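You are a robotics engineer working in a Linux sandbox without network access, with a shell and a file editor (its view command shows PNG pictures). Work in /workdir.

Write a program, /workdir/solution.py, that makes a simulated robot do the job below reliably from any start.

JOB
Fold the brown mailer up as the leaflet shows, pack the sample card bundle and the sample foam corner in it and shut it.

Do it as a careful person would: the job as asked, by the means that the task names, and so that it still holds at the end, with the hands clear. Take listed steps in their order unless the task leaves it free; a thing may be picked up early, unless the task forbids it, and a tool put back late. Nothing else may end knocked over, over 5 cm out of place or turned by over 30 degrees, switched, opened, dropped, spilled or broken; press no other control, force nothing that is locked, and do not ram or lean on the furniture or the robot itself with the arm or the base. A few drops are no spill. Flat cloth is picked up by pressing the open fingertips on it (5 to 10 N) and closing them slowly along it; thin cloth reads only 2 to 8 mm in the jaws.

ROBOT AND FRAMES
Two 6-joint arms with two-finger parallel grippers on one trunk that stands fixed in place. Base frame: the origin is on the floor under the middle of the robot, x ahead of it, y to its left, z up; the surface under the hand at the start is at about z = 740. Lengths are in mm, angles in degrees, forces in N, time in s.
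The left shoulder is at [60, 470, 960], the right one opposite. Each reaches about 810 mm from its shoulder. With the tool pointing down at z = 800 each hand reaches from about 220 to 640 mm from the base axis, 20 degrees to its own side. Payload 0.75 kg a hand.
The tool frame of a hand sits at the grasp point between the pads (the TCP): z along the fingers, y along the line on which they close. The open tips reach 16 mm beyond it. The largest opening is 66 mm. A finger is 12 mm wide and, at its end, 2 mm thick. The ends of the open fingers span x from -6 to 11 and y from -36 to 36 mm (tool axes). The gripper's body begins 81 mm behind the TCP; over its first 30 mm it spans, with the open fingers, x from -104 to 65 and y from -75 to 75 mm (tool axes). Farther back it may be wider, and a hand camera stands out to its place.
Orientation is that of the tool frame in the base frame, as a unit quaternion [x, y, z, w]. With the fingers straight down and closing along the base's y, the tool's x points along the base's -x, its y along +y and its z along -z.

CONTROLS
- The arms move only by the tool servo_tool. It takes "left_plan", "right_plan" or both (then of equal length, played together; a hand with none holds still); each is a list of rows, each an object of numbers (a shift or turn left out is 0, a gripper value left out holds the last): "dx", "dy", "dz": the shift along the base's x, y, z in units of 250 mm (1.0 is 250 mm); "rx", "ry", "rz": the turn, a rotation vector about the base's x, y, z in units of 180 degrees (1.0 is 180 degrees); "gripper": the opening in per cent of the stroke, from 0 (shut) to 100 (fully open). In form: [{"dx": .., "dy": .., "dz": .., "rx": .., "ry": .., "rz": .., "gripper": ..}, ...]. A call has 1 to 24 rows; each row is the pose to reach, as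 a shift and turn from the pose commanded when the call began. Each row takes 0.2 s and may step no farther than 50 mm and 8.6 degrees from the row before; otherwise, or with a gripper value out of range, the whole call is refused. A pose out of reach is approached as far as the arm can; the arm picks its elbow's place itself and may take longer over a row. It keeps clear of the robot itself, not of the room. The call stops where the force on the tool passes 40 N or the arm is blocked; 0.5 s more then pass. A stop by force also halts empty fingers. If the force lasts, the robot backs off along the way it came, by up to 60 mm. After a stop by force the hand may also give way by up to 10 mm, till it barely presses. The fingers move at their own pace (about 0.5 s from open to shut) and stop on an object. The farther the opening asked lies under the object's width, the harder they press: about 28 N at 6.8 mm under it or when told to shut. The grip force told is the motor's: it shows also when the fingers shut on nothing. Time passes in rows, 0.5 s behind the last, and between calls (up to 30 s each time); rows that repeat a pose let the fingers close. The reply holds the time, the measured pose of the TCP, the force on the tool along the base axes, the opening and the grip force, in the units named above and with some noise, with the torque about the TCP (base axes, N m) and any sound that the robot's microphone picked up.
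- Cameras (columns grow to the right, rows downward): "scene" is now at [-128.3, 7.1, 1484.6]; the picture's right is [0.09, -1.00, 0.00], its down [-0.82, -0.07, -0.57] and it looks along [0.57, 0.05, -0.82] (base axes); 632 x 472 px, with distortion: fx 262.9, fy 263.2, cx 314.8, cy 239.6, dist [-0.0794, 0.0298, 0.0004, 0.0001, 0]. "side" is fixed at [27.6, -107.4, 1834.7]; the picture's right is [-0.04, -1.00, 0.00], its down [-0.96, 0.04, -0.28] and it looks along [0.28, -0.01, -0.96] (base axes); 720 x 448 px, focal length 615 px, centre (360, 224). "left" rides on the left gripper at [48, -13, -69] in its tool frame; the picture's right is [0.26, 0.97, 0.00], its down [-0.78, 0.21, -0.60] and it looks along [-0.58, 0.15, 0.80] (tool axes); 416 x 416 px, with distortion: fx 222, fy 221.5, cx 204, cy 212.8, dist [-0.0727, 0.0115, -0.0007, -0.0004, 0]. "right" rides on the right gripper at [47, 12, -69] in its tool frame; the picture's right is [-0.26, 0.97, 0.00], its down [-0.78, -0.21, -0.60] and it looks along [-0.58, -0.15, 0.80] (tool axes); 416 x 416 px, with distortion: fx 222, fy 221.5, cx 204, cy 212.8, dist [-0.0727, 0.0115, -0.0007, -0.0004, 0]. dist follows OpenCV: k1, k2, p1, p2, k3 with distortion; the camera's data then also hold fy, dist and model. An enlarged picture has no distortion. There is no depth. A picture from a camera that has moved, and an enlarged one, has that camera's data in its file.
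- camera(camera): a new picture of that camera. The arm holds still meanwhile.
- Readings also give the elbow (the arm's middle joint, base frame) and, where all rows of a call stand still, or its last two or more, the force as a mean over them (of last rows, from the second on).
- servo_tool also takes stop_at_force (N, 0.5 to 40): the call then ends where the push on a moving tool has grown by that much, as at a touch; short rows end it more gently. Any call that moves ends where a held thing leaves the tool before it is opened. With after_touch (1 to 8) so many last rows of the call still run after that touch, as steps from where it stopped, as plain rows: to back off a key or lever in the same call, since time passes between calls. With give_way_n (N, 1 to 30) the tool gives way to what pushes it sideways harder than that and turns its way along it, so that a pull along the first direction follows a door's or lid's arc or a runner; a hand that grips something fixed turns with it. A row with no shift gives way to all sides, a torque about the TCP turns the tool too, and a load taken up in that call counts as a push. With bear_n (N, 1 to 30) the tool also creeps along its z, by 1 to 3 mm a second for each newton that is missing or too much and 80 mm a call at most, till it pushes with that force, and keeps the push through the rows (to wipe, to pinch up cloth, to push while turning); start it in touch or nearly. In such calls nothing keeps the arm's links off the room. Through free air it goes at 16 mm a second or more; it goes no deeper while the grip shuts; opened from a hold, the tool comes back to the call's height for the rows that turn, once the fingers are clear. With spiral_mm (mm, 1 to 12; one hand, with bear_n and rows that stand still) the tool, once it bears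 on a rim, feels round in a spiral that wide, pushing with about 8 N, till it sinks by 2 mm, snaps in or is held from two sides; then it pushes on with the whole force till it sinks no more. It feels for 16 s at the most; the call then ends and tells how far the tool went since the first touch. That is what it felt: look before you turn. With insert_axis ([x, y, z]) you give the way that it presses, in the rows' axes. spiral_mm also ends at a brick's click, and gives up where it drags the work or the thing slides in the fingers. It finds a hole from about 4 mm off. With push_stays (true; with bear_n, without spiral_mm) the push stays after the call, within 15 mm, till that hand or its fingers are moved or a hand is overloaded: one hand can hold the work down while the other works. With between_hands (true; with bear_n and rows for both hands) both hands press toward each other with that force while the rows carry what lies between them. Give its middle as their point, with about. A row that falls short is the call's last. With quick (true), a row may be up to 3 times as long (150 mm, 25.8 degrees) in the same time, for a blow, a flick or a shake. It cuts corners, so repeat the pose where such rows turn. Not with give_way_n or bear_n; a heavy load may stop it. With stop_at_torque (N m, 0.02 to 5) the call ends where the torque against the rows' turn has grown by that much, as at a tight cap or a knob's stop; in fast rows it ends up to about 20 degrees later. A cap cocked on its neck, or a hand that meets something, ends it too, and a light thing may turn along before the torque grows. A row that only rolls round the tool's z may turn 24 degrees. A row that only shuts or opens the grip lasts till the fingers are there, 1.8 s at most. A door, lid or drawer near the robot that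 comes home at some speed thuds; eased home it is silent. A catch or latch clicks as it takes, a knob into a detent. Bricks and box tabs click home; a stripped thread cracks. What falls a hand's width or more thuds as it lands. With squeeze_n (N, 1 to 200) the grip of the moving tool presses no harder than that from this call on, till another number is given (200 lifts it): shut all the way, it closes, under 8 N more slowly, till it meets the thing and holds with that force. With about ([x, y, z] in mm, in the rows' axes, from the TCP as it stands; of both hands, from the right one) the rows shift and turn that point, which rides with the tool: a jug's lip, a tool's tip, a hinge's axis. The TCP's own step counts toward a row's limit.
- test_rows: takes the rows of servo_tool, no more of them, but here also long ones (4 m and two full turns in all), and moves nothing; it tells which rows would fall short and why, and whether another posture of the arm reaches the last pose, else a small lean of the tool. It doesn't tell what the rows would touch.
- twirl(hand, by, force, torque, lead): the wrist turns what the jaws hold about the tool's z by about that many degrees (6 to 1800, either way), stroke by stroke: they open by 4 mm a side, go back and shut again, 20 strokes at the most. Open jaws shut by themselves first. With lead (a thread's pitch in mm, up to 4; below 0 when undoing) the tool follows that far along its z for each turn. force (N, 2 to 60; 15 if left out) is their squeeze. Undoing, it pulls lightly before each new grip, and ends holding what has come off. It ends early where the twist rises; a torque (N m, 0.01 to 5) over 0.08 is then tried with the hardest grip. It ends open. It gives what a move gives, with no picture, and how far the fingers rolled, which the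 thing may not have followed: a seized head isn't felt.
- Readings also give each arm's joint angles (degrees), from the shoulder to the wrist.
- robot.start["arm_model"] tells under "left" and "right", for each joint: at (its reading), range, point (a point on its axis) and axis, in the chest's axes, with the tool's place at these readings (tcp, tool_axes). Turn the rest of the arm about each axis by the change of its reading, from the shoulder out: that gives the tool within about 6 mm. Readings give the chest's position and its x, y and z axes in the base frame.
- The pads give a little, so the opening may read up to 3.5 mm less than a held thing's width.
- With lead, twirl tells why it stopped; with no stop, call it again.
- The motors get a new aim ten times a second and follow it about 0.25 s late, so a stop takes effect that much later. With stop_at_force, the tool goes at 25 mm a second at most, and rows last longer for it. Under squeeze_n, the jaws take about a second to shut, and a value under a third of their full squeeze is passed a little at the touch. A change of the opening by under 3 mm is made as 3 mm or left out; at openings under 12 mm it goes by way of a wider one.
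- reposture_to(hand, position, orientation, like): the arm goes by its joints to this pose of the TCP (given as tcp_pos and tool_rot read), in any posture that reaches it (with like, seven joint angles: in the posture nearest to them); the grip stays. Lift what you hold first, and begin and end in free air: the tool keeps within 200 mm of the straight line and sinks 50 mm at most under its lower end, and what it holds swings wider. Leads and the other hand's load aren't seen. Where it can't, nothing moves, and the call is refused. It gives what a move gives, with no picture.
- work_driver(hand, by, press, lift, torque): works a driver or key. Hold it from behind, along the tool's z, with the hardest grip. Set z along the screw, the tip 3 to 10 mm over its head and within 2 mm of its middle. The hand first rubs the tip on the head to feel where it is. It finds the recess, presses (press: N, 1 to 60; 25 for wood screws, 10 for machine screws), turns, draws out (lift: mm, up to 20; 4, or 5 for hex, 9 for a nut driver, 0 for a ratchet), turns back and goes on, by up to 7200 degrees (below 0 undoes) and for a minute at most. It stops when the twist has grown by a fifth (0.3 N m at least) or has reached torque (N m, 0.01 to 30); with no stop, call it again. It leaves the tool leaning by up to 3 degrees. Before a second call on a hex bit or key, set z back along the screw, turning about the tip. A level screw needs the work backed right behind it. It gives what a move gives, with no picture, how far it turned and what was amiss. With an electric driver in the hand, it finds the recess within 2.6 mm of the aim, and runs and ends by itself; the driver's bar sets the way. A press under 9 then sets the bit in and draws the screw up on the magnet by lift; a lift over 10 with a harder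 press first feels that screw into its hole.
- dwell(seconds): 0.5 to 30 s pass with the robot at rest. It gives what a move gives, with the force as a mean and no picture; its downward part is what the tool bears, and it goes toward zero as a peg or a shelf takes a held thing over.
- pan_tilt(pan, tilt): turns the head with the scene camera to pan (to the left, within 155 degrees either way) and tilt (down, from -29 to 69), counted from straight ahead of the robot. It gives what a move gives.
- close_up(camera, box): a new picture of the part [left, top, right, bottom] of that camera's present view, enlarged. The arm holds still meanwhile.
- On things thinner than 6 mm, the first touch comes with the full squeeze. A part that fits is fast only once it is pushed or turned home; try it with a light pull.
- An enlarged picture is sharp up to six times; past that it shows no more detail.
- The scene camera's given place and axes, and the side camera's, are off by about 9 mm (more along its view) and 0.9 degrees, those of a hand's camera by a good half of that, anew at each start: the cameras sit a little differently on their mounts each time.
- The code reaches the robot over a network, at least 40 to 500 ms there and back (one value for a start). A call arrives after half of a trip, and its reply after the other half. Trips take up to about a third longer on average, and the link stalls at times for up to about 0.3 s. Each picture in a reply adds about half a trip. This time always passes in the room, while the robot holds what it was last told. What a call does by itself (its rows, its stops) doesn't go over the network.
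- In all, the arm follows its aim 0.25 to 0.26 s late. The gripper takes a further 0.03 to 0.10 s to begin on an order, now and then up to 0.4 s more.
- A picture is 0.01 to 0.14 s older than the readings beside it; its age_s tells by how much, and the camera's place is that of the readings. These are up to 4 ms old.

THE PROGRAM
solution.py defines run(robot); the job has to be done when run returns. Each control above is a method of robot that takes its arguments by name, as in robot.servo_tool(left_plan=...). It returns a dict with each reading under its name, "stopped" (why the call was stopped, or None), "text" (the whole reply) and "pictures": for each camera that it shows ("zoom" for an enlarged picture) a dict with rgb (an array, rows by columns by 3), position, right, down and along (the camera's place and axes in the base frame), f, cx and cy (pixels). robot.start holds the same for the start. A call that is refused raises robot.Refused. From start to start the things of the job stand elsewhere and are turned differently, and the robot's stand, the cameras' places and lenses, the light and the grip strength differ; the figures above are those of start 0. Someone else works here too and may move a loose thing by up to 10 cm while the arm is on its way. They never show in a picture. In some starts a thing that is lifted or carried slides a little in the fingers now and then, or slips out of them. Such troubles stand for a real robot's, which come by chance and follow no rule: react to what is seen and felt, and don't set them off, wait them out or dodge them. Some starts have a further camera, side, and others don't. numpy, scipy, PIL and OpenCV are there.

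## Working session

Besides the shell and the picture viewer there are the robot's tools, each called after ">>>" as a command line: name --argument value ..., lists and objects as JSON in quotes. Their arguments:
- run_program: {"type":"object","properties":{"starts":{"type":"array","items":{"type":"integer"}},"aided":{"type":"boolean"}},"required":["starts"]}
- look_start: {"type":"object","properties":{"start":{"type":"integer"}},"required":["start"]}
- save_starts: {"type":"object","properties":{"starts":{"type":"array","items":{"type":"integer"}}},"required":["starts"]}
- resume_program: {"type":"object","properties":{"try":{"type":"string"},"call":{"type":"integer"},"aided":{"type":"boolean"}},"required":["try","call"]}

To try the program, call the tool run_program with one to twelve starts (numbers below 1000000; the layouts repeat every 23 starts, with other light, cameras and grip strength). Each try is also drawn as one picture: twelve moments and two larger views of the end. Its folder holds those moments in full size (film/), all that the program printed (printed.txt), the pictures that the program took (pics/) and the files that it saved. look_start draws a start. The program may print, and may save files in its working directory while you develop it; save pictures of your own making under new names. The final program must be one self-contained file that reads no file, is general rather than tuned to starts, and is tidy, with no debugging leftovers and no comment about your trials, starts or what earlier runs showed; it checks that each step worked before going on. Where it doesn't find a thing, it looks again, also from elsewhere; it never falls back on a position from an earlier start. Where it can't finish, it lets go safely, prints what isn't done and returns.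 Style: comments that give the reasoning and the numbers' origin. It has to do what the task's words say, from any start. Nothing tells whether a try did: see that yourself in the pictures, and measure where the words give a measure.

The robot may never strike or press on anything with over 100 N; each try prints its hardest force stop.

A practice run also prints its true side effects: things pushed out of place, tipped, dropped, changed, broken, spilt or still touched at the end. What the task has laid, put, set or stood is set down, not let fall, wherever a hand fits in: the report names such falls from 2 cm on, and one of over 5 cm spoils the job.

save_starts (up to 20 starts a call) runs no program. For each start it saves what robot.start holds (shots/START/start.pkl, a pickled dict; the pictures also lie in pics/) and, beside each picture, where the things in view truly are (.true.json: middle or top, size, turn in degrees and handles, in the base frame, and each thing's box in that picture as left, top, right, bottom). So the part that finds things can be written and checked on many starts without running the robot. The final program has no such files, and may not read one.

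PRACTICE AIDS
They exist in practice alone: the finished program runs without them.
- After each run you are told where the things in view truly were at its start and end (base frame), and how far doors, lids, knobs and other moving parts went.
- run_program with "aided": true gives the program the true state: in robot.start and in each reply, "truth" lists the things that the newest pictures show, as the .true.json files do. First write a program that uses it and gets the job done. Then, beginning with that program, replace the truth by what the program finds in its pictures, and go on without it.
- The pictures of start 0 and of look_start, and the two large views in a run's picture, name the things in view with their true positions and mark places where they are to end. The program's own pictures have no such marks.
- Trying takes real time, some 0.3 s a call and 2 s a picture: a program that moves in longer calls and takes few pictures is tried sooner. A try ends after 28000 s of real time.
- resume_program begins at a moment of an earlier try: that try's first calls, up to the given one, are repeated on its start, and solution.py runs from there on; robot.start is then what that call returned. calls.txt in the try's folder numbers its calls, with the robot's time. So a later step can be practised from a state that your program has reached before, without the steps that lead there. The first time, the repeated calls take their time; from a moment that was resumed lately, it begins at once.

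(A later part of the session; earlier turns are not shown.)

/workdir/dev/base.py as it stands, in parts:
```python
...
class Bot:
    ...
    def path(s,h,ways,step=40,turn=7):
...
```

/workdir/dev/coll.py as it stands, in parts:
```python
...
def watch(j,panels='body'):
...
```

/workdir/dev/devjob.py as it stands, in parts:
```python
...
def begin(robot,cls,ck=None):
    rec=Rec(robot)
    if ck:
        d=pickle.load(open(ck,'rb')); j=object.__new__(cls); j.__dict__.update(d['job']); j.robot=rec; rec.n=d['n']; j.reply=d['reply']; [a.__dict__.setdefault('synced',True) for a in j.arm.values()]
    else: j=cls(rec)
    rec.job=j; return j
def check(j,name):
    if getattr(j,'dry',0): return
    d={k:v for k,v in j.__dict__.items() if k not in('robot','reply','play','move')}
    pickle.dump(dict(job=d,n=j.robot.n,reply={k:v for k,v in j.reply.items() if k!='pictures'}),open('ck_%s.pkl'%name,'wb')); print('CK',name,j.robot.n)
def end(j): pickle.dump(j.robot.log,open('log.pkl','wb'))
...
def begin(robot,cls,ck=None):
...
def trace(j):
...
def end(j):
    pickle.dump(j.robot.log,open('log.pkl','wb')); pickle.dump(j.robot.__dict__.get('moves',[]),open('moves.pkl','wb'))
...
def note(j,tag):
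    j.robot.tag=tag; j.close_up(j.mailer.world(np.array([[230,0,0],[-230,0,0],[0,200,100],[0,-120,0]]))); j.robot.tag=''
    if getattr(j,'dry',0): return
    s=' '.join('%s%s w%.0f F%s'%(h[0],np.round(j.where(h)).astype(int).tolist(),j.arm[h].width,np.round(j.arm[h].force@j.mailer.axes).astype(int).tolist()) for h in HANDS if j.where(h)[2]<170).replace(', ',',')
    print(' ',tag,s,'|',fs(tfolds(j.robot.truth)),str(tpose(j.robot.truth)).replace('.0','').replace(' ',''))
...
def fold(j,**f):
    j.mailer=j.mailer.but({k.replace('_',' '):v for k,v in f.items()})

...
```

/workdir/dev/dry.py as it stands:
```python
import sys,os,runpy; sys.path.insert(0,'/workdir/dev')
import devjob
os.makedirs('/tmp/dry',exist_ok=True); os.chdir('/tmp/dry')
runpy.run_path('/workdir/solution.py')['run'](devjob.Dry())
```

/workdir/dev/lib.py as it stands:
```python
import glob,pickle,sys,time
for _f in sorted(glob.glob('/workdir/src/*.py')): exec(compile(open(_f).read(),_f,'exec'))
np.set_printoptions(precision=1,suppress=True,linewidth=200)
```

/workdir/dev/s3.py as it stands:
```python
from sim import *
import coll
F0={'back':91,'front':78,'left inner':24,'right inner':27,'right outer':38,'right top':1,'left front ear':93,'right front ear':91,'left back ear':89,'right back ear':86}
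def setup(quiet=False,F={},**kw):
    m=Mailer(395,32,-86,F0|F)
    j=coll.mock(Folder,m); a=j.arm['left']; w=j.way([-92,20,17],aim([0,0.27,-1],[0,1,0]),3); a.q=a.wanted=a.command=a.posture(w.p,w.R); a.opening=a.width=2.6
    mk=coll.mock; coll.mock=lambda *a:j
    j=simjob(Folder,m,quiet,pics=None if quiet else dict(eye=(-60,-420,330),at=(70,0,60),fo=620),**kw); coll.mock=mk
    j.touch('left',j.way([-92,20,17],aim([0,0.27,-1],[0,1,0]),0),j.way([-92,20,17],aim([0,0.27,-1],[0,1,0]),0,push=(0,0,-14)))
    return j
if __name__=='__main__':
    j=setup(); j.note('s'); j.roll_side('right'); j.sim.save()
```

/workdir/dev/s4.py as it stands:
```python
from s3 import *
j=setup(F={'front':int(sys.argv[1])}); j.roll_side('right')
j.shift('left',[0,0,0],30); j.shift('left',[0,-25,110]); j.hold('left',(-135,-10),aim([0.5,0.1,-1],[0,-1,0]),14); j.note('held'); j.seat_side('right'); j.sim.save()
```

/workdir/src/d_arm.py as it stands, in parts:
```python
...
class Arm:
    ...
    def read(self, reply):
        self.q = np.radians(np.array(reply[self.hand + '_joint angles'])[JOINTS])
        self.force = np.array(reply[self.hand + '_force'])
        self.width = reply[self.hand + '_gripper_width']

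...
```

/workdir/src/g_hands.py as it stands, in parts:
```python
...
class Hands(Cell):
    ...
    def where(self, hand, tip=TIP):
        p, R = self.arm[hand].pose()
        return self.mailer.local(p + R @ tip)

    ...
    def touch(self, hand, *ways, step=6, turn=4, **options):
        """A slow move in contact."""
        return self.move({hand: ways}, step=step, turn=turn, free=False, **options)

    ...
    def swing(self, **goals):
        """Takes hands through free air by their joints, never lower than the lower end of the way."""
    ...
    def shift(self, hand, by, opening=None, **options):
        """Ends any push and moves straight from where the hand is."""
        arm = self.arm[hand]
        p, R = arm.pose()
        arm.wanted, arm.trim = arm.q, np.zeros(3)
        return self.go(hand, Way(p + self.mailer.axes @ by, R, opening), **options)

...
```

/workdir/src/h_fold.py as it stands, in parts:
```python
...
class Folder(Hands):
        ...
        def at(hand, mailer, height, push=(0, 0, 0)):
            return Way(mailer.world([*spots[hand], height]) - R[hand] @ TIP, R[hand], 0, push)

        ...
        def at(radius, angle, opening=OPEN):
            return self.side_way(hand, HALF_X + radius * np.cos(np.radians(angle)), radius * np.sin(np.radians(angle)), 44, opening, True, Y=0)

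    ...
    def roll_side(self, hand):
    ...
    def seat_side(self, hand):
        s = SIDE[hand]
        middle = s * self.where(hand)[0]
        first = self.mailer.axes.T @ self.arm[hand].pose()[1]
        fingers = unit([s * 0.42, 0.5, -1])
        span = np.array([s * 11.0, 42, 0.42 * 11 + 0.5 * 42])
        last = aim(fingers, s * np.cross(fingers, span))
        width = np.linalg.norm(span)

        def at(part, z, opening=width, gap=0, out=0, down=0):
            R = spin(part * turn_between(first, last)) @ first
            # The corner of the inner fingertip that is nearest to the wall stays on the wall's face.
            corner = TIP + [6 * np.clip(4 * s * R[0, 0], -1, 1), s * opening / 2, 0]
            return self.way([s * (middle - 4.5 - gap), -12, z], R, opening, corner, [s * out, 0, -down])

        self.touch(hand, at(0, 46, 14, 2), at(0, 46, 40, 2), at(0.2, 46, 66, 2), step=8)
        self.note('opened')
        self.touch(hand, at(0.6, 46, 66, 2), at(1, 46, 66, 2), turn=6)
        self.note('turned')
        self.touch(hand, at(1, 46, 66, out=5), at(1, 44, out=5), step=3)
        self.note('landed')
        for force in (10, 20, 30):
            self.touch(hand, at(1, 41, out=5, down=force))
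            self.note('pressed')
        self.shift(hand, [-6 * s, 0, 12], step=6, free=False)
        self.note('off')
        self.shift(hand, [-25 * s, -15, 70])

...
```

```bash
cd /workdir; python3 - <<'E'
p='src/h_fold.py'; s=open(p).read()
a=s.index("        for force in (10, 20, 30):"); b=s.index("        self.shift(hand, [-6 * s, 0, 12], step=6, free=False)")
s=s[:a]+'''        self.touch(hand, at(1, 42, out=3, down=12))
        self.note('pressed')
        top = TIP + [0, -s * width / 2, 0]
        point = self.where(hand, top)
        for tilt, inward, force in ((0, 4, 22), (3, 9, 29), (7, 10, 32), (11, 10, 32), (15, 10, 32)):
            self.touch(hand, self.way(point - [s * 1, 0, 2], rot([0, -s, 0], tilt) @ last, width, top, [-s * inward, 0, -force]), turn=2)
            self.note('tilt %d' % tilt)
'''+s[b:]
open(p,'w').write(s)
E
cat > solution.py <<'E'
import sys; sys.path.insert(0,'/workdir/dev')
from devjob import *
from coll import *
def run(robot):
    j=begin(robot,Folder,'/workdir/runs/062_start12/ck_held.pkl')
    if getattr(j,'dry',0): watch(j)
    try:
        trace(j)
        j.seat_side('right')
    except Failed as e: print('FAILED',e)
    finally: end(j)
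E
python3 dev/dry.py; python3 dev/s4.py 78 2>&1| sed 's/L[a-z+-]*:[a-z]*=[0-9]* //g; s/lbe=.*li=24//' | tail -n +10
```

```text
   ! seat_side:125 touch:26 r d405:flap=6;
   ! seat_side:127 touch:26 r d405:flap=-0; r d405:lid=3; r rail:flap=6;
   ! seat_side:129 touch:26 r rail:flap=6;
   ! seat_side:136 touch:26 arms=17(rail/d405); r lim=8(j1);
   ! seat_side:136 touch:26 arms=16(rail/d405); r lim=4(j1);
   ! shift:51 go:22 arms=8(rail/d405); r lim=3(j1);
FAILED the right arm does not reach [389. -15. 883.]
landed   back=89 front=78  lid=-7 rbe=89 rfe=89 ri=130 ro=90 rt=35 [402 29 -86 t0] | rfe:ro=4 rfe:ri=12 rbe:ro=0 Rf+:ri=5 Rf-:ri=2 [-135  -13    4] [85 14 57]
pressed  back=89 front=78  lid=-7 rbe=89 rfe=89 ri=124 ro=89 rt=42 [402 29 -86 t0] | rfe:ro=3 rfe:ri=7 rbe:ro=0 Rf-:rt=10 Rf-:ri=5 Rf+:ri=4 [-135  -13    4] [85 13 57]
tilt 0   back=89 front=77  lid=-7 rbe=89 rfe=92 ri=103 ro=90 rt=59 [402 29 -86 t0] | rfe:ro=1 rfe:ri=1 rbe:ro=1 Rf-:rt=20 Rf-:ri=4 Rf+:ri=2 rfe:rt=6 [-136  -13    4]
tilt 3   back=89 front=74  lid=-7 rbe=89 rfe=89 ri=109 ro=89 rt=54 [401 29 -86 t1] | rfe:rt=13 rbe:ro=3 Rf-:ri=23 rfe:ri=7 rfe:ro=2 Rf+:front=13 Rf+:ri=2 [-136  -13    4]
tilt 7   back=89 front=72  lid=-7 rbe=89 rfe=89 ri=113 ro=89 rt=52 [401 29 -87 t4] | Rf+:front=15 rfe:ro=2 rfe:rt=19 rfe:ri=16 rbe:ro=0 Rf-:ri=1 Rf+:ri=2 [-136  -13    6]
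   ! seat_side:136 touch:26 r lim=7(j1); arms=18(rail/d405);
tilt 11  back=89 front=71  lid=-7 rbe=89 rfe=89 ri=116 ro=89 rt=51 [401 29 -87 t4] | Rf+:front=15 rfe:ro=2 rfe:rt=36 rfe:ri=28 rbe:ro=0 Rf+:ri=3 [-136  -13    6]
   ! seat_side:136 touch:26 arms=17(rail/d405); r lim=3(j1);
tilt 15  back=89 front=70  lid=-7 rbe=89 rfe=89 ri=118 ro=89 rt=50 [400 29 -87 t4] | Rf+:front=15 rfe:ro=2 rfe:rt=56 rfe:ri=39 rbe:ro=1 Rf+:ri=4 rbe:ri=3 [-135  -13    6]
Traceback (most recent call last):
  File "/workdir/dev/s4.py", line 3, in <module>
    j.shift('left',[0,0,0],30); j.shift('left',[0,-25,110]); j.hold('left',(-135,-10),aim([0.5,0.1,-1],[0,-1,0]),14); j.note('held'); j.seat_side('right'); j.sim.save()
                                                                                                                                      ~~~~~~~~~~~^^^^^^^^^
  File "/workdir/src/h_fold.py", line 138, in seat_side
    self.shift(hand, [-6 * s, 0, 12], step=6, free=False)
    ~~~~~~~~~~^^^^^^^^^^^^^^^^^^^^^^^^^^^^^^^^^^^^^^^^^^^
  File "/workdir/src/g_hands.py", line 51, in shift
    return self.go(hand, Way(p + self.mailer.axes @ by, R, opening), **options)
           ~~~~~~~^^^^^^^^^^^^^^^^^^^^^^^^^^^^^^^^^^^^^^^^^^^^^^^^^^^^^^^^^^^^^
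  File "/workdir/src/g_hands.py", line 22, in go
    return self.move({hand: ways}, **options)
           ~~~~~~~~~^^^^^^^^^^^^^^^^^^^^^^^^^
  File "/workdir/dev/coll.py", line 68, in wm
    return move(ways,**o)
  File "/workdir/src/d_arm.py", line 215, in move
    raise Failed(f'the {hand} arm does not reach {np.round(pose[0] + TABLE)}')
lib.Failed: the right arm does not reach [391. -28. 794.]
```

>>> resume_program --try "062_start12" --call 311 --aided true

```text
start 12: the program ran to its end; ended at 649 s after 20 calls; force stops 0; side effects: sample box right inner is still touched; sample box left side is still touched; picture: runs/063_start12/film.png
truly, at the start (base frame, mm): brown mailer middle [387.0, 130.0, 741.0], turned -88.0 degrees; sample card bundle middle [391.0, 453.0, 748.0], turned 55.0 degrees; brown mailer inside top [391.0, 130.0, 743.0], turned -88.0 degrees; sample foam corner middle [531.0, -172.0, 748.0], turned 33.0 degrees; brown mailer right wall top middle [391.0, -30.0, 741.0], turned to 0.0 degrees (shut 90.0, open 0.0); brown mailer right inner wall middle [392.0, -64.0, 741.0], turned to 0.0 degrees (shut 90.0, open 0.0); brown mailer right outer wall middle [391.0, 5.0, 741.0], turned to -0.0 degrees (shut 90.0, open 0.0); brown mailer right front ear middle [304.0, 13.0, 741.0], turned to -0.0 degrees (shut 90.0, open 0.0); brown mailer right back ear middle [477.0, 18.0, 741.0], turned to 0.0 degrees (shut 90.0, open 0.0); brown mailer front wall middle [300.0, 128.0, 741.0], turned to 0.0 degrees (shut 90.0, open 0.0); brown mailer back wall middle [475.0, 132.0, 741.0], turned to -0.0 degrees (shut 90.0, open 0.0); brown mailer left wall top middle [383.0, 290.0, 741.0], turned to 0.0 degrees (shut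 90.0, open 0.0); brown mailer left outer wall middle [384.0, 255.0, 741.0], turned to -0.0 degrees (shut 90.0, open 0.0); brown mailer left inner wall middle [382.0, 324.0, 741.0], turned to 0.0 degrees (shut 90.0, open 0.0); brown mailer left front ear middle [298.0, 243.0, 741.0], turned to -0.0 degrees (shut 90.0, open 0.0); brown mailer right lid wing middle [565.0, 30.0, 741.0], turned to 0.0 degrees (shut 90.0, open 0.0)
truly, at the end (base frame, mm): brown mailer middle [389.0, 32.0, 741.0], turned -86.0 degrees; sample card bundle middle [391.0, 453.0, 748.0], turned 55.0 degrees; brown mailer inside top [393.0, 33.0, 743.0], turned -86.0 degrees; sample foam corner middle [531.0, -172.0, 748.0], turned 33.0 degrees; brown mailer left outer wall middle [380.0, 157.0, 741.0], turned to -0.0 degrees (shut 90.0, open 0.0); brown mailer left wall top middle [377.0, 192.0, 741.0], turned to 0.4 degrees (shut 90.0, open 0.0); brown mailer right inner wall middle [395.0, -42.0, 782.0], turned to 100.7 degrees (shut 90.0, open 0.0); brown mailer right wall top middle [396.0, -59.0, 807.0], turned to 52.0 degrees (shut 90.0, open 0.0); brown mailer right outer wall middle [397.0, -61.0, 773.0], turned to 88.7 degrees (shut 90.0, open 0.0); brown mailer left inner wall middle [375.0, 223.0, 754.0], turned to 24.0 degrees (shut 90.0, open 0.0); brown mailer right back ear middle [433.0, -55.0, 776.0], turned to 89.2 degrees (shut 90.0, open 0.0); brown mailer right front ear middle [359.0, -60.0, 775.0], turned to 89.2 degrees (shut 90.0, open 0.0); brown mailer left front ear middle [346.0, 118.0, 775.0], turned to 93.1 degrees (shut 90.0, open 0.0); brown mailer left back ear middle [420.0, 128.0, 776.0], turned to 81.9 degrees (shut 90.0, open 0.0); brown mailer back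 wall middle [451.0, 37.0, 773.0], turned to 80.0 degrees (shut 90.0, open 0.0); brown mailer front wall middle [328.0, 28.0, 772.0], turned to 80.2 degrees (shut 90.0, open 0.0)
truly, parts that move: brown mailer right wall top turns from 90 (shut) to 0 (open) degrees: 0 at the start, -0.2 to 70 on the way, 52 at the end; brown mailer right inner wall turns from 90 (shut) to 0 (open) degrees: 0 at the start, 0 to 131.8 on the way, 100.7 at the end; brown mailer right outer wall turns from 90 (shut) to 0 (open) degrees: -0 at the start, -0 to 90.9 on the way, 88.7 at the end; brown mailer right front ear turns from 90 (shut) to 0 (open) degrees: -0 at the start, -0 to 93.2 on the way, 89.2 at the end; brown mailer right back ear turns from 90 (shut) to 0 (open) degrees: 0 at the start, 0 to 93.3 on the way, 89.2 at the end; brown mailer front wall turns from 90 (shut) to 0 (open) degrees: 0 at the start, 0 to 81.2 on the way, 80.2 at the end; brown mailer back wall turns from 90 (shut) to 0 (open) degrees: -0 at the start, -0 to 92.4 on the way, 80 at the end; brown mailer left wall top turns from 90 (shut) to 0 (open) degrees: 0 at the start, 0 to 0.4 on the way, 0.4 at the end
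  opened l[-135,-10,4] w0 F[2,3,22] r[103,-5,54] w66 F[-1,-2,1] | front=81 lbe=82 lfe=93 li=24 rbe=89 rfe=90 ri=110 ro=89 rt=38 [391,33,-85,0]
  turned l[-135,-10,4] w0 F[3,2,22] r[79,15,63] w66 F[-1,0,2] | back=79 lbe=82 lfe=93 li=24 rbe=89 rfe=90 ri=115 ro=90 rt=43 [391,33,-85,0]
  landed l[-135,-10,4] w0 F[3,3,22] r[80,10,61] w51 F[-8,0,2] | back=79 lbe=82 lfe=93 li=24 rbe=90 rfe=90 ri=119 ro=90 rt=45 [391,33,-85,0]
  pressed l[-135,-10,4] w0 F[5,4,19] r[80,9,56] w52 F[-5,-1,18] | back=80 lbe=82 lfe=93 li=24 rbe=90 rfe=90 ri=118 ro=90 rt=48 [391,33,-85,0]
  tilt 0 l[-135,-10,4] w0 F[3,3,19] r[78,9,55] w53 F[10,-8,27] | back=80 lbe=82 lfe=93 li=24 rbe=92 rfe=92 ri=108 ro=91 rt=58 [391,33,-85,0]
  tilt 3 l[-135,-10,4] w0 F[2,3,22] r[78,9,53] w53 F[12,-4,30] | back=81 lbe=82 lfe=93 li=24 rbe=93 rfe=93 ri=102 ro=91 rt=66 [391,33,-85,0]
  tilt 7 l[-135,-10,4] w0 F[2,2,22] r[78,9,51] w54 F[11,-3,31] | back=82 lbe=82 lfe=93 li=24 rbe=93 rfe=93 ri=100 ro=91 rt=70 [391,33,-85,0]
  tilt 11 l[-135,-10,4] w0 F[-1,1,25] r[73,4,41] w48 F[3,6,25] | back=82 front=80 lbe=82 lfe=93 li=24 rbe=89 rfe=89 ri=104 ro=89 rt=64 [391,33,-85,0]
  tilt 15 l[-135,-10,4] w0 F[2,2,22] r[74,5,39] w48 F[0,8,23] | back=81 front=80 lbe=82 lfe=93 li=24 rbe=89 rfe=90 ri=109 ro=90 rt=61 [390,33,-85,0]
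  off l[-135,-10,4] w0 F[2,3,21] r[66,5,51] w51 F[-1,0,-1] | back=80 front=80 lbe=82 lfe=93 li=24 rbe=89 rfe=89 ri=101 ro=89 rt=52 [389,32,-86,0]
FAILED the right arm does not reach [381.  -2. 872.]
```

```bash
cd /workdir; cat > solution.py <<'E'
import sys; sys.path.insert(0,'/workdir/dev')
from devjob import *
from coll import *
def run(robot):
    j=begin(robot,Folder,'/workdir/runs/057_start12/ck_clamped.pkl'); fold(j,front=78,left_back_ear=90,right_back_ear=88)
    if getattr(j,'dry',0): watch(j)
    try:
        trace(j); h='right'; s=1
        def N(t): j.note(t+' g%.0f'%j.reply['right_grip_force'])
        R=aim([-0.2,0.3,-1],[0,-1,0])
        j.swing(right=j.way([55,-90,120],R,0)); j.go(h,j.way([55,-88,48],R)); j.touch(h,j.way([55,-60,48],R,push=(0,3,0))); N('nudge')
        j.touch(h,j.way([55,-88,48],R)); j.go(h,j.way([70,-90,130],R)); N('nudged'); check(j,'nudged')
        j.roll_side('right'); check(j,'rolled')
        def W(z,g,F=0): 
            return j.way([90,-4,z],aim([0,0.47,-1],[0,-1,0]),g,push=(0,0,-F))
        j.touch(h,W(44,0),W(44,0),squeeze_n=14); N('squeeze')
        j.touch(h,W(42,0,18)); N('down')
        j.touch(h,W(34,0,26),step=3); N('down')
        j.touch(h,W(24,0,28),step=3); N('down')
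        j.shift(h,[0,0,0],30,squeeze_n=200); N('open')
    except Failed as e: print('FAILED',e)
    finally: end(j)
E
python3 dev/dry.py
```

```text
(no output)
```

>>> resume_program --try "057_start12" --call 290 --aided true

```text
start 12: the program ran to its end; ended at 633 s after 32 calls; force stops 1, the hardest at 46 N; side effects: sample box left front ear is still touched; sample box left dust is still touched; sample box left back ear is still touched; sample box right inner is still touched; sample box front is still touched; picture: runs/064_start12/film.png
truly, at the start (base frame, mm): brown mailer middle [387.0, 130.0, 741.0], turned -88.0 degrees; sample card bundle middle [391.0, 453.0, 748.0], turned 55.0 degrees; brown mailer inside top [391.0, 130.0, 743.0], turned -88.0 degrees; sample foam corner middle [531.0, -172.0, 748.0], turned 33.0 degrees; brown mailer right wall top middle [391.0, -30.0, 741.0], turned to 0.0 degrees (shut 90.0, open 0.0); brown mailer right inner wall middle [392.0, -64.0, 741.0], turned to 0.0 degrees (shut 90.0, open 0.0); brown mailer right outer wall middle [391.0, 5.0, 741.0], turned to -0.0 degrees (shut 90.0, open 0.0); brown mailer right front ear middle [304.0, 13.0, 741.0], turned to -0.0 degrees (shut 90.0, open 0.0); brown mailer right back ear middle [477.0, 18.0, 741.0], turned to 0.0 degrees (shut 90.0, open 0.0); brown mailer front wall middle [300.0, 128.0, 741.0], turned to 0.0 degrees (shut 90.0, open 0.0); brown mailer back wall middle [475.0, 132.0, 741.0], turned to -0.0 degrees (shut 90.0, open 0.0); brown mailer left wall top middle [383.0, 290.0, 741.0], turned to 0.0 degrees (shut 90.0, open 0.0); brown mailer left outer wall middle [384.0, 255.0, 741.0], turned to -0.0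 degrees (shut 90.0, open 0.0); brown mailer left inner wall middle [382.0, 324.0, 741.0], turned to 0.0 degrees (shut 90.0, open 0.0); brown mailer left front ear middle [298.0, 243.0, 741.0], turned to -0.0 degrees (shut 90.0, open 0.0); brown mailer right lid wing middle [565.0, 30.0, 741.0], turned to 0.0 degrees (shut 90.0, open 0.0)
truly, at the end (base frame, mm): brown mailer middle [396.0, 31.0, 741.0], turned -82.0 degrees; sample card bundle middle [391.0, 453.0, 748.0], turned 55.0 degrees; brown mailer inside top [400.0, 31.0, 743.0], turned -82.0 degrees; sample foam corner middle [531.0, -172.0, 748.0], turned 33.0 degrees; brown mailer right front ear middle [377.0, -63.0, 772.0], turned to 89.9 degrees (shut 90.0, open 0.0); brown mailer left back ear middle [415.0, 125.0, 771.0], turned to 86.5 degrees (shut 90.0, open 0.0); brown mailer right outer wall middle [409.0, -62.0, 773.0], turned to 89.7 degrees (shut 90.0, open 0.0); brown mailer right inner wall middle [407.0, -50.0, 779.0], turned to 117.0 degrees (shut 90.0, open 0.0); brown mailer right wall top middle [409.0, -60.0, 807.0], turned to 49.2 degrees (shut 90.0, open 0.0); brown mailer left outer wall middle [380.0, 154.0, 742.0], turned to 0.3 degrees (shut 90.0, open 0.0); brown mailer left front ear middle [353.0, 115.0, 772.0], turned to 90.0 degrees (shut 90.0, open 0.0); brown mailer right back ear middle [439.0, -55.0, 771.0], turned to 89.5 degrees (shut 90.0, open 0.0); brown mailer left wall top middle [375.0, 189.0, 742.0], turned to 0.2 degrees (shut 90.0, open 0.0); brown mailer front wall middle [340.0, 23.0, 773.0], turned to 88.8 degrees (shut 90.0, open 0.0); brown mailer left lid wing middle [439.0, 143.0, 860.0], turned to -1.9 degrees (shut 90.0, open 0.0); brown mailer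 back wall middle [452.0, 38.0, 773.0], turned to 91.5 degrees (shut 90.0, open 0.0)
truly, parts that move: brown mailer right wall top turns from 90 (shut) to 0 (open) degrees: 0 at the start, 0 to 59.4 on the way, 49.2 at the end; brown mailer right inner wall turns from 90 (shut) to 0 (open) degrees: 0 at the start, 0 to 137.6 on the way, 117 at the end; brown mailer right outer wall turns from 90 (shut) to 0 (open) degrees: -0 at the start, -0 to 90.5 on the way, 89.7 at the end; brown mailer right front ear turns from 90 (shut) to 0 (open) degrees: -0 at the start, -0 to 91.3 on the way, 89.9 at the end; brown mailer right back ear turns from 90 (shut) to 0 (open) degrees: 0 at the start, 0 to 90.3 on the way, 89.5 at the end; brown mailer front wall turns from 90 (shut) to 0 (open) degrees: 0 at the start, 0 to 88.8 on the way, 88.8 at the end; brown mailer back wall turns from 90 (shut) to 0 (open) degrees: -0 at the start, -0 to 91.9 on the way, 91.5 at the end; brown mailer left wall top turns from 90 (shut) to 0 (open) degrees: 0 at the start, 0 to 0.2 on the way, 0.2 at the end
  nudge g26 l[-92,20,17] w2 F[0,0,16] r[56,-59,48] w0 F[1,-3,0] | back=92 front=89 lbe=86 lfe=90 li=24 lw=-2 rbe=87 rfe=91 ro=34 [397,30,-82,0]
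  nudged g26 l[-92,20,17] w2 F[0,0,15] r[67,-89,131] w0 F[0,1,0] | back=92 front=89 lbe=85 lfe=89 li=24 lw=-2 lid=-4 rfe=91 ri=28 [397,30,-81,0]
CK nudged 297
  roll 107 l[-93,20,17] w2 F[0,1,15] r[140,-3,87] w66 F[2,-2,2] | lbe=85 lfe=89 li=24 lw=-2 rbe=89 rfe=91 ri=39 ro=75 rt=6 [397,30,-81,0]
  roll 74 l[-93,20,17] w2 F[0,-1,16] r[113,2,77] w66 F[5,-1,3] | lbe=85 lfe=89 li=24 lw=-2 rbe=90 rfe=91 ri=58 ro=88 rt=12 rw=-3 [397,30,-81,0]
  roll 60 l[-92,20,17] w2 F[0,0,15] r[83,-2,55] w44 F[2,-1,2] | front=89 lbe=85 lfe=89 lw=-2 rbe=89 rfe=91 ri=106 ro=86 rt=11 [397,30,-81,0]
  roll 66 l[-92,20,17] w2 F[-1,0,17] r[83,1,48] w31 F[4,-2,4] | front=89 lbe=85 lfe=89 lw=-2 rbe=90 rfe=91 ri=126 ro=89 rt=8 [397,30,-81,0]
  roll 80 l[-93,21,17] w2 F[-1,0,16] r[88,1,45] w16 F[4,-1,2] | front=89 lbe=86 lfe=89 lw=-2 rbe=90 rfe=90 ri=135 ro=90 rt=22 [397,31,-82,0]
  roll 86 l[-93,21,17] w2 F[-1,-1,17] r[89,1,46] w14 F[0,2,8] | lbe=86 lfe=89 li=24 lw=-2 rbe=90 rfe=90 ri=133 ro=90 rt=31 [397,31,-82,0]
CK rolled 311
  squeeze g14 l[-93,21,17] w2 F[0,0,17] r[89,0,46] w13 F[-5,4,-2] | lbe=86 lfe=90 li=24 lw=-2 rbe=90 rfe=90 ri=131 ro=90 rt=35 [397,31,-82,0]
  down g13 l[-93,21,17] w2 F[1,0,16] r[90,-1,41] w13 F[-5,4,19] | front=89 lbe=86 lfe=90 lw=-2 rbe=90 rfe=90 ri=128 ro=90 rt=43 [397,31,-82,0]
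  down g11 l[-93,21,17] w2 F[1,1,16] r[92,-6,23] w10 F[-5,4,22] | front=89 lbe=86 lfe=90 li=24 lw=-2 rbe=90 rfe=90 ri=122 ro=90 rt=56 [397,31,-82,0]
STOP 318 stopped in row 4 (right hand): the force on the tool passed its limit at 46 N (the readings are from after the stop); the commanded pose is now the measured one
  down g13 l[-92,21,17] w2 F[-2,-2,21] r[93,-7,22] w9 F[0,-1,0] | back=91 front=89 lbe=87 lfe=90 lw=-2 rbe=90 rfe=90 ri=120 ro=90 rt=59 [397,31,-82,0]
  open g0 l[-92,21,16] w2 F[-1,-1,19] r[92,-6,22] w30 F[1,-1,6] | back=92 front=89 lbe=86 lfe=90 lw=-2 rbe=90 rfe=90 ri=117 ro=90 rt=49 [396,31,-82,0]
```

```bash
cd /workdir; ls; wc -l src/*.py dev/*.py; cat solution.py
```

```text
dev
mont.py
pics
runs
shots
solution.py
src
start0
v
    51 src/a_geom.py
    79 src/b_model.py
   156 src/c_vision.py
   233 src/d_arm.py
    45 src/e_find.py
   132 src/f_cell.py
    84 src/g_hands.py
   259 src/h_fold.py
    17 dev/an1.py
    74 dev/base.py
    82 dev/coll.py
    12 dev/crop.py
    90 dev/ctl.py
   119 dev/devjob.py
     4 dev/dry.py
     9 dev/h1.py
    13 dev/h2.py
    36 dev/hs.py
    27 dev/kin.py
    11 dev/lagchk.py
     6 dev/lay.py
     3 dev/lib.py
     7 dev/mv.py
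    10 dev/q.py
    18 dev/rect.py
    38 dev/s1.py
     6 dev/s2.py
    12 dev/s3.py
     3 dev/s4.py
    76 dev/see.py
    13 dev/show.py
   103 dev/sim.py
    18 dev/t1.py
    12 dev/t10.py
    29 dev/t2.py
    14 dev/t3.py
    35 dev/t4.py
    18 dev/t5.py
     5 dev/t6.py
    12 dev/t7.py
    14 dev/t8.py
    12 dev/t9.py
    12 dev/tops.py
    12 dev/vis.py
  2021 total
import sys; sys.path.insert(0,'/workdir/dev')
from devjob import *
from coll import *
def run(robot):
    j=begin(robot,Folder,'/workdir/runs/057_start12/ck_clamped.pkl'); fold(j,front=78,left_back_ear=90,right_back_ear=88)
    if getattr(j,'dry',0): watch(j)
    try:
        trace(j); h='right'; s=1
        def N(t): j.note(t+' g%.0f'%j.reply['right_grip_force'])
        R=aim([-0.2,0.3,-1],[0,-1,0])
        j.swing(right=j.way([55,-90,120],R,0)); j.go(h,j.way([55,-88,48],R)); j.touch(h,j.way([55,-60,48],R,push=(0,3,0))); N('nudge')
        j.touch(h,j.way([55,-88,48],R)); j.go(h,j.way([70,-90,130],R)); N('nudged'); check(j,'nudged')
        j.roll_side('right'); check(j,'rolled')
        def W(z,g,F=0): 
            return j.way([90,-4,z],aim([0,0.47,-1],[0,-1,0]),g,push=(0,0,-F))
        j.touch(h,W(44,0),W(44,0),squeeze_n=14); N('squeeze')
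        j.touch(h,W(42,0,18)); N('down')
        j.touch(h,W(34,0,26),step=3); N('down')
        j.touch(h,W(24,0,28),step=3); N('down')
        j.shift(h,[0,0,0],30,squeeze_n=200); N('open')
    except Failed as e: print('FAILED',e)
    finally: end(j)
```

```bash
cd /workdir; cat src/a_geom.py src/b_model.py src/g_hands.py
```

```text
import re

import cv2
import numpy as np
from scipy.optimize import least_squares
from scipy.spatial.transform import Rotation

HANDS = ('left', 'right')
SIDE = {'left': -1, 'right': 1}      # sign of the mailer's X on that hand's side
OTHER = {'left': 'right', 'right': 'left'}
# All work is done in the base frame lowered onto the table top.
TABLE = np.array([0.0, 0.0, 740.0])


class Failed(Exception):
    """A step could not be done; the text says which."""


def unit(v):
    v = np.asarray(v, float)
    return v / np.linalg.norm(v)


def spin(vector):
    """Rotation matrix of a rotation vector in radians."""
    return cv2.Rodrigues(np.asarray(vector, float))[0]


def rot(axis, degrees):
    return spin(unit(axis) * np.radians(degrees))


def turn_between(R0, R1):
    return Rotation.from_matrix(R1 @ R0.T).as_rotvec()


def yawed(degrees):
    return rot([0, 0, 1], degrees)


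def aim(fingers, camera):
    """Tool orientation with the fingers along one direction and the camera side (+x) toward another."""
    z = unit(fingers)
    y = unit(np.cross(z, camera))
    return np.c_[np.cross(y, z), y, z]


def wrap(degrees, period=360):
    return (degrees + period / 2) % period - period / 2


# ---------------------------------------------------------------- the mailer
# Mailer frame: origin under the middle of the base, X along it to the right, Y toward the lid.
BOARD = 3.0
HALF_X, HALF_Y = 93.2, 56.6          # creases of the side walls and of the front and back wall


def make_panels():
    """The flat blank's panels: parent, crease and outline in mm; 'cut' lists the free edges."""
    panels = {}

    def add(name, parent, crease, outward, outline, cut):
        panels[name] = dict(parent=parent, crease=np.array([*crease, BOARD / 2]),
                            axis=np.cross([*outward, 0], [0, 0, 1.0]), outline=np.array(outline, float), cut=cut)

    def arc(x, y, r, first, last, n):
        return [(x + r * np.cos(a), y + r * np.sin(a)) for a in np.radians(np.linspace(first, last, n))]

    add('base', None, (0, 0), (1, 0), [(-93.2, -56.6), (93.2, -56.6), (93.2, 56.6), (-93.2, 56.6)], [])
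    add('front', 'base', (0, -56.6), (0, -1),
        [(-90, -56.6), (-90, -119)] + arc(0, -119, 11, 180, 0, 5) + [(90, -119), (90, -56.6)], range(1, 7))
    add('back', 'base', (0, 56.6), (0, 1), [(90, 56.6), (90, 119.5), (-90, 119.5), (-90, 56.6)], [])
    add('lid', 'back', (0, 119.5), (0, 1), [(82, 119.5), (82, 229), (-82, 229), (-82, 119.5)], [])
    add('flap', 'lid', (0, 229), (0, 1),
        [(78, 229)] + arc(58, 267, 20, 0, 90, 4) + arc(-58, 267, 20, 90, 180, 4) + [(-78, 229)], range(9))
    for hand, s in SIDE.items():
        def add_side(name, parent, x, outline, cut):
            add(f'{hand} {name}', parent, (s * x, 0), (s, 0), [(s * a, b) for a, b in outline], cut)

        add_side('outer', 'base', 93.2, [(93.2, -58), (156.3, -58), (156.3, 58), (93.2, 58)], [0, 2])
        add_side('top', f'{hand} outer', 156.3, [(156.3, -54), (163.1, -54), (163.1, 54), (156.3, 54)], [])
        add_side('inner', f'{hand} top', 163.1,
                 [(163.1, -54)] + [(225.4, y) for y in (-51, -42, -18, 18, 42, 51)] + [(163.1, 54)], [0, 1, 3, 5, 6])
        for t, wall in ((-1, 'front'), (1, 'back')):
            add_side(f'{wall} ear', wall, 90,
                     [(90, t * 59.5), (143, t * 59.5), (143, t * 101), (118, t * 115), (90, t * 117)], range(4))
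        add_side('wing', 'lid', 82,
                 [(82, 121.5), (100, 126), (116, 136), (129, 151), (137, 168), (137, 203), (82, 223)], range(6))
    return panels


PANELS = make_panels()


class Mailer:
    """Where the mailer lies and how far each crease is folded (degrees, inward)."""

    def __init__(self, x, y, yaw, folds=None):
        self.x, self.y, self.yaw = x, y, yaw
        self.folds = {name: 0.0 for name in PANELS if name != 'base'} | (folds or {})

    def but(self, folds=None):
        return Mailer(self.x, self.y, self.yaw, self.folds | (folds or {}))

    @property
    def axes(self):
        return yawed(self.yaw)

    def world(self, point):
        return np.asarray(point, float) @ self.axes.T + [self.x, self.y, 0]

    def local(self, point):
        return (np.asarray(point, float) - [self.x, self.y, 0]) @ self.axes

    def placed(self):
        """For each panel the rotation and shift that carry it from the flat blank into the room."""
        out = {'base': (self.axes, np.array([self.x, self.y, 0.0]))}
        for name, fold in self.folds.items():
            panel = PANELS[name]
            R, t = out[panel['parent']]
            Q = spin(panel['axis'] * np.radians(fold))
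            out[name] = (R @ Q, t + R @ (panel['crease'] - Q @ panel['crease']))
        return out

    def on(self, name, x, y):
        """Mailer-frame place of the point of a panel that lies at x, y in the flat blank."""
        R, t = self.placed()[name]
        return self.local(R @ [x, y, BOARD / 2] + t)


# ---------------------------------------------------------------- simple moves
UP = np.array([0.0, 0.0, 1.0])


def finger(R, toward, opening):
    """The end of the finger that lies toward a direction, in the tool frame."""
    return TIP + [0, np.sign(R[:, 1] @ toward) * opening / 2, 0]


class Hands(Cell):
    """Moves that the steps of the job are made of; places are in the mailer's frame."""

    def way(self, point, R, opening=None, tip=TIP, push=(0, 0, 0)):
        R = self.mailer.axes @ R
        return Way(self.mailer.world(point) - R @ tip, R, opening, self.mailer.axes @ push)

    def where(self, hand, tip=TIP):
        p, R = self.arm[hand].pose()
        return self.mailer.local(p + R @ tip)

    def go(self, hand, *ways, **options):
        return self.move({hand: ways}, **options)

    def touch(self, hand, *ways, step=6, turn=4, **options):
        """A slow move in contact."""
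        return self.move({hand: ways}, step=step, turn=turn, free=False, **options)

    def wait(self, seconds):
        self.take(self.robot.dwell(seconds=seconds))

    def swing(self, **goals):
        """Takes hands through free air by their joints, never lower than the lower end of the way."""
        ways = {}
        for hand, goal in goals.items():
            arm = self.arm[hand]
            arm.trim = np.zeros(3)
            q = arm.posture(goal.p, goal.R)
            if q is None:
                raise Failed(f'the {hand} arm does not reach {np.round(goal.p + TABLE)}')
            count = 1 + int(np.abs(q - arm.wanted).max() / np.radians(4.5))
            poses = [arm.pose(between_q) for between_q in np.linspace(arm.wanted, q, count + 1)]
            floor = min(poses[0][0][2], goal.p[2])
            ways[hand] = [Way([*p[:2], max(p[2], floor)], R, goal.opening) for p, R in poses[1:]]
        return self.move(ways, step=48, turn=8.4)

    def shift(self, hand, by, opening=None, **options):
        """Ends any push and moves straight from where the hand is."""
        arm = self.arm[hand]
        p, R = arm.pose()
        arm.wanted, arm.trim = arm.q, np.zeros(3)
        return self.go(hand, Way(p + self.mailer.axes @ by, R, opening), **options)

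    def rest(self, *hands):
        self.swing(**{hand: Way(REST[hand], DOWN) for hand in hands})
        for hand in hands:
            if not self.arm[hand].synced:
                self.reposture(hand, REST[hand], DOWN)

    def settle(self, hand, way, within=0.8):
        """Goes to a pose in free air and trims the aim until the fingertips stand over it."""
        arm = self.arm[hand]
        for attempt in range(4):
            self.go(hand, way, free=attempt == 0)
            p, R = arm.pose()
            miss = (way.p + way.R @ TIP - p - R @ TIP) * [1, 1, 0]
            if np.abs(miss).max() < within:
                break
            arm.trim = arm.trim + miss

    def press(self, hand, way):
        """Comes down on a surface and bears on it."""
        return self.touch(hand, *[Way(way.p, way.R, way.opening)] * 2, way, step=4)

    def hold(self, hand, point, R, force=20):
        """Pins the mailer to the table with the shut fingertips."""
        point, back = np.array([*point, 6.0]), -R[:, 2]
        self.swing(**{hand: self.way(point + 50 * back + 75 * UP, R, 0)})
        self.go(hand, self.way(point + 12 * UP, R))
        self.press(hand, self.way(point, R, push=-force * UP))

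    def let_go(self, hand):
        self.shift(hand, 12 * UP, step=6, free=False)
        back = -self.mailer.axes.T @ self.arm[hand].pose()[1][:, 2]
        self.shift(hand, 50 * back + 65 * UP)
```

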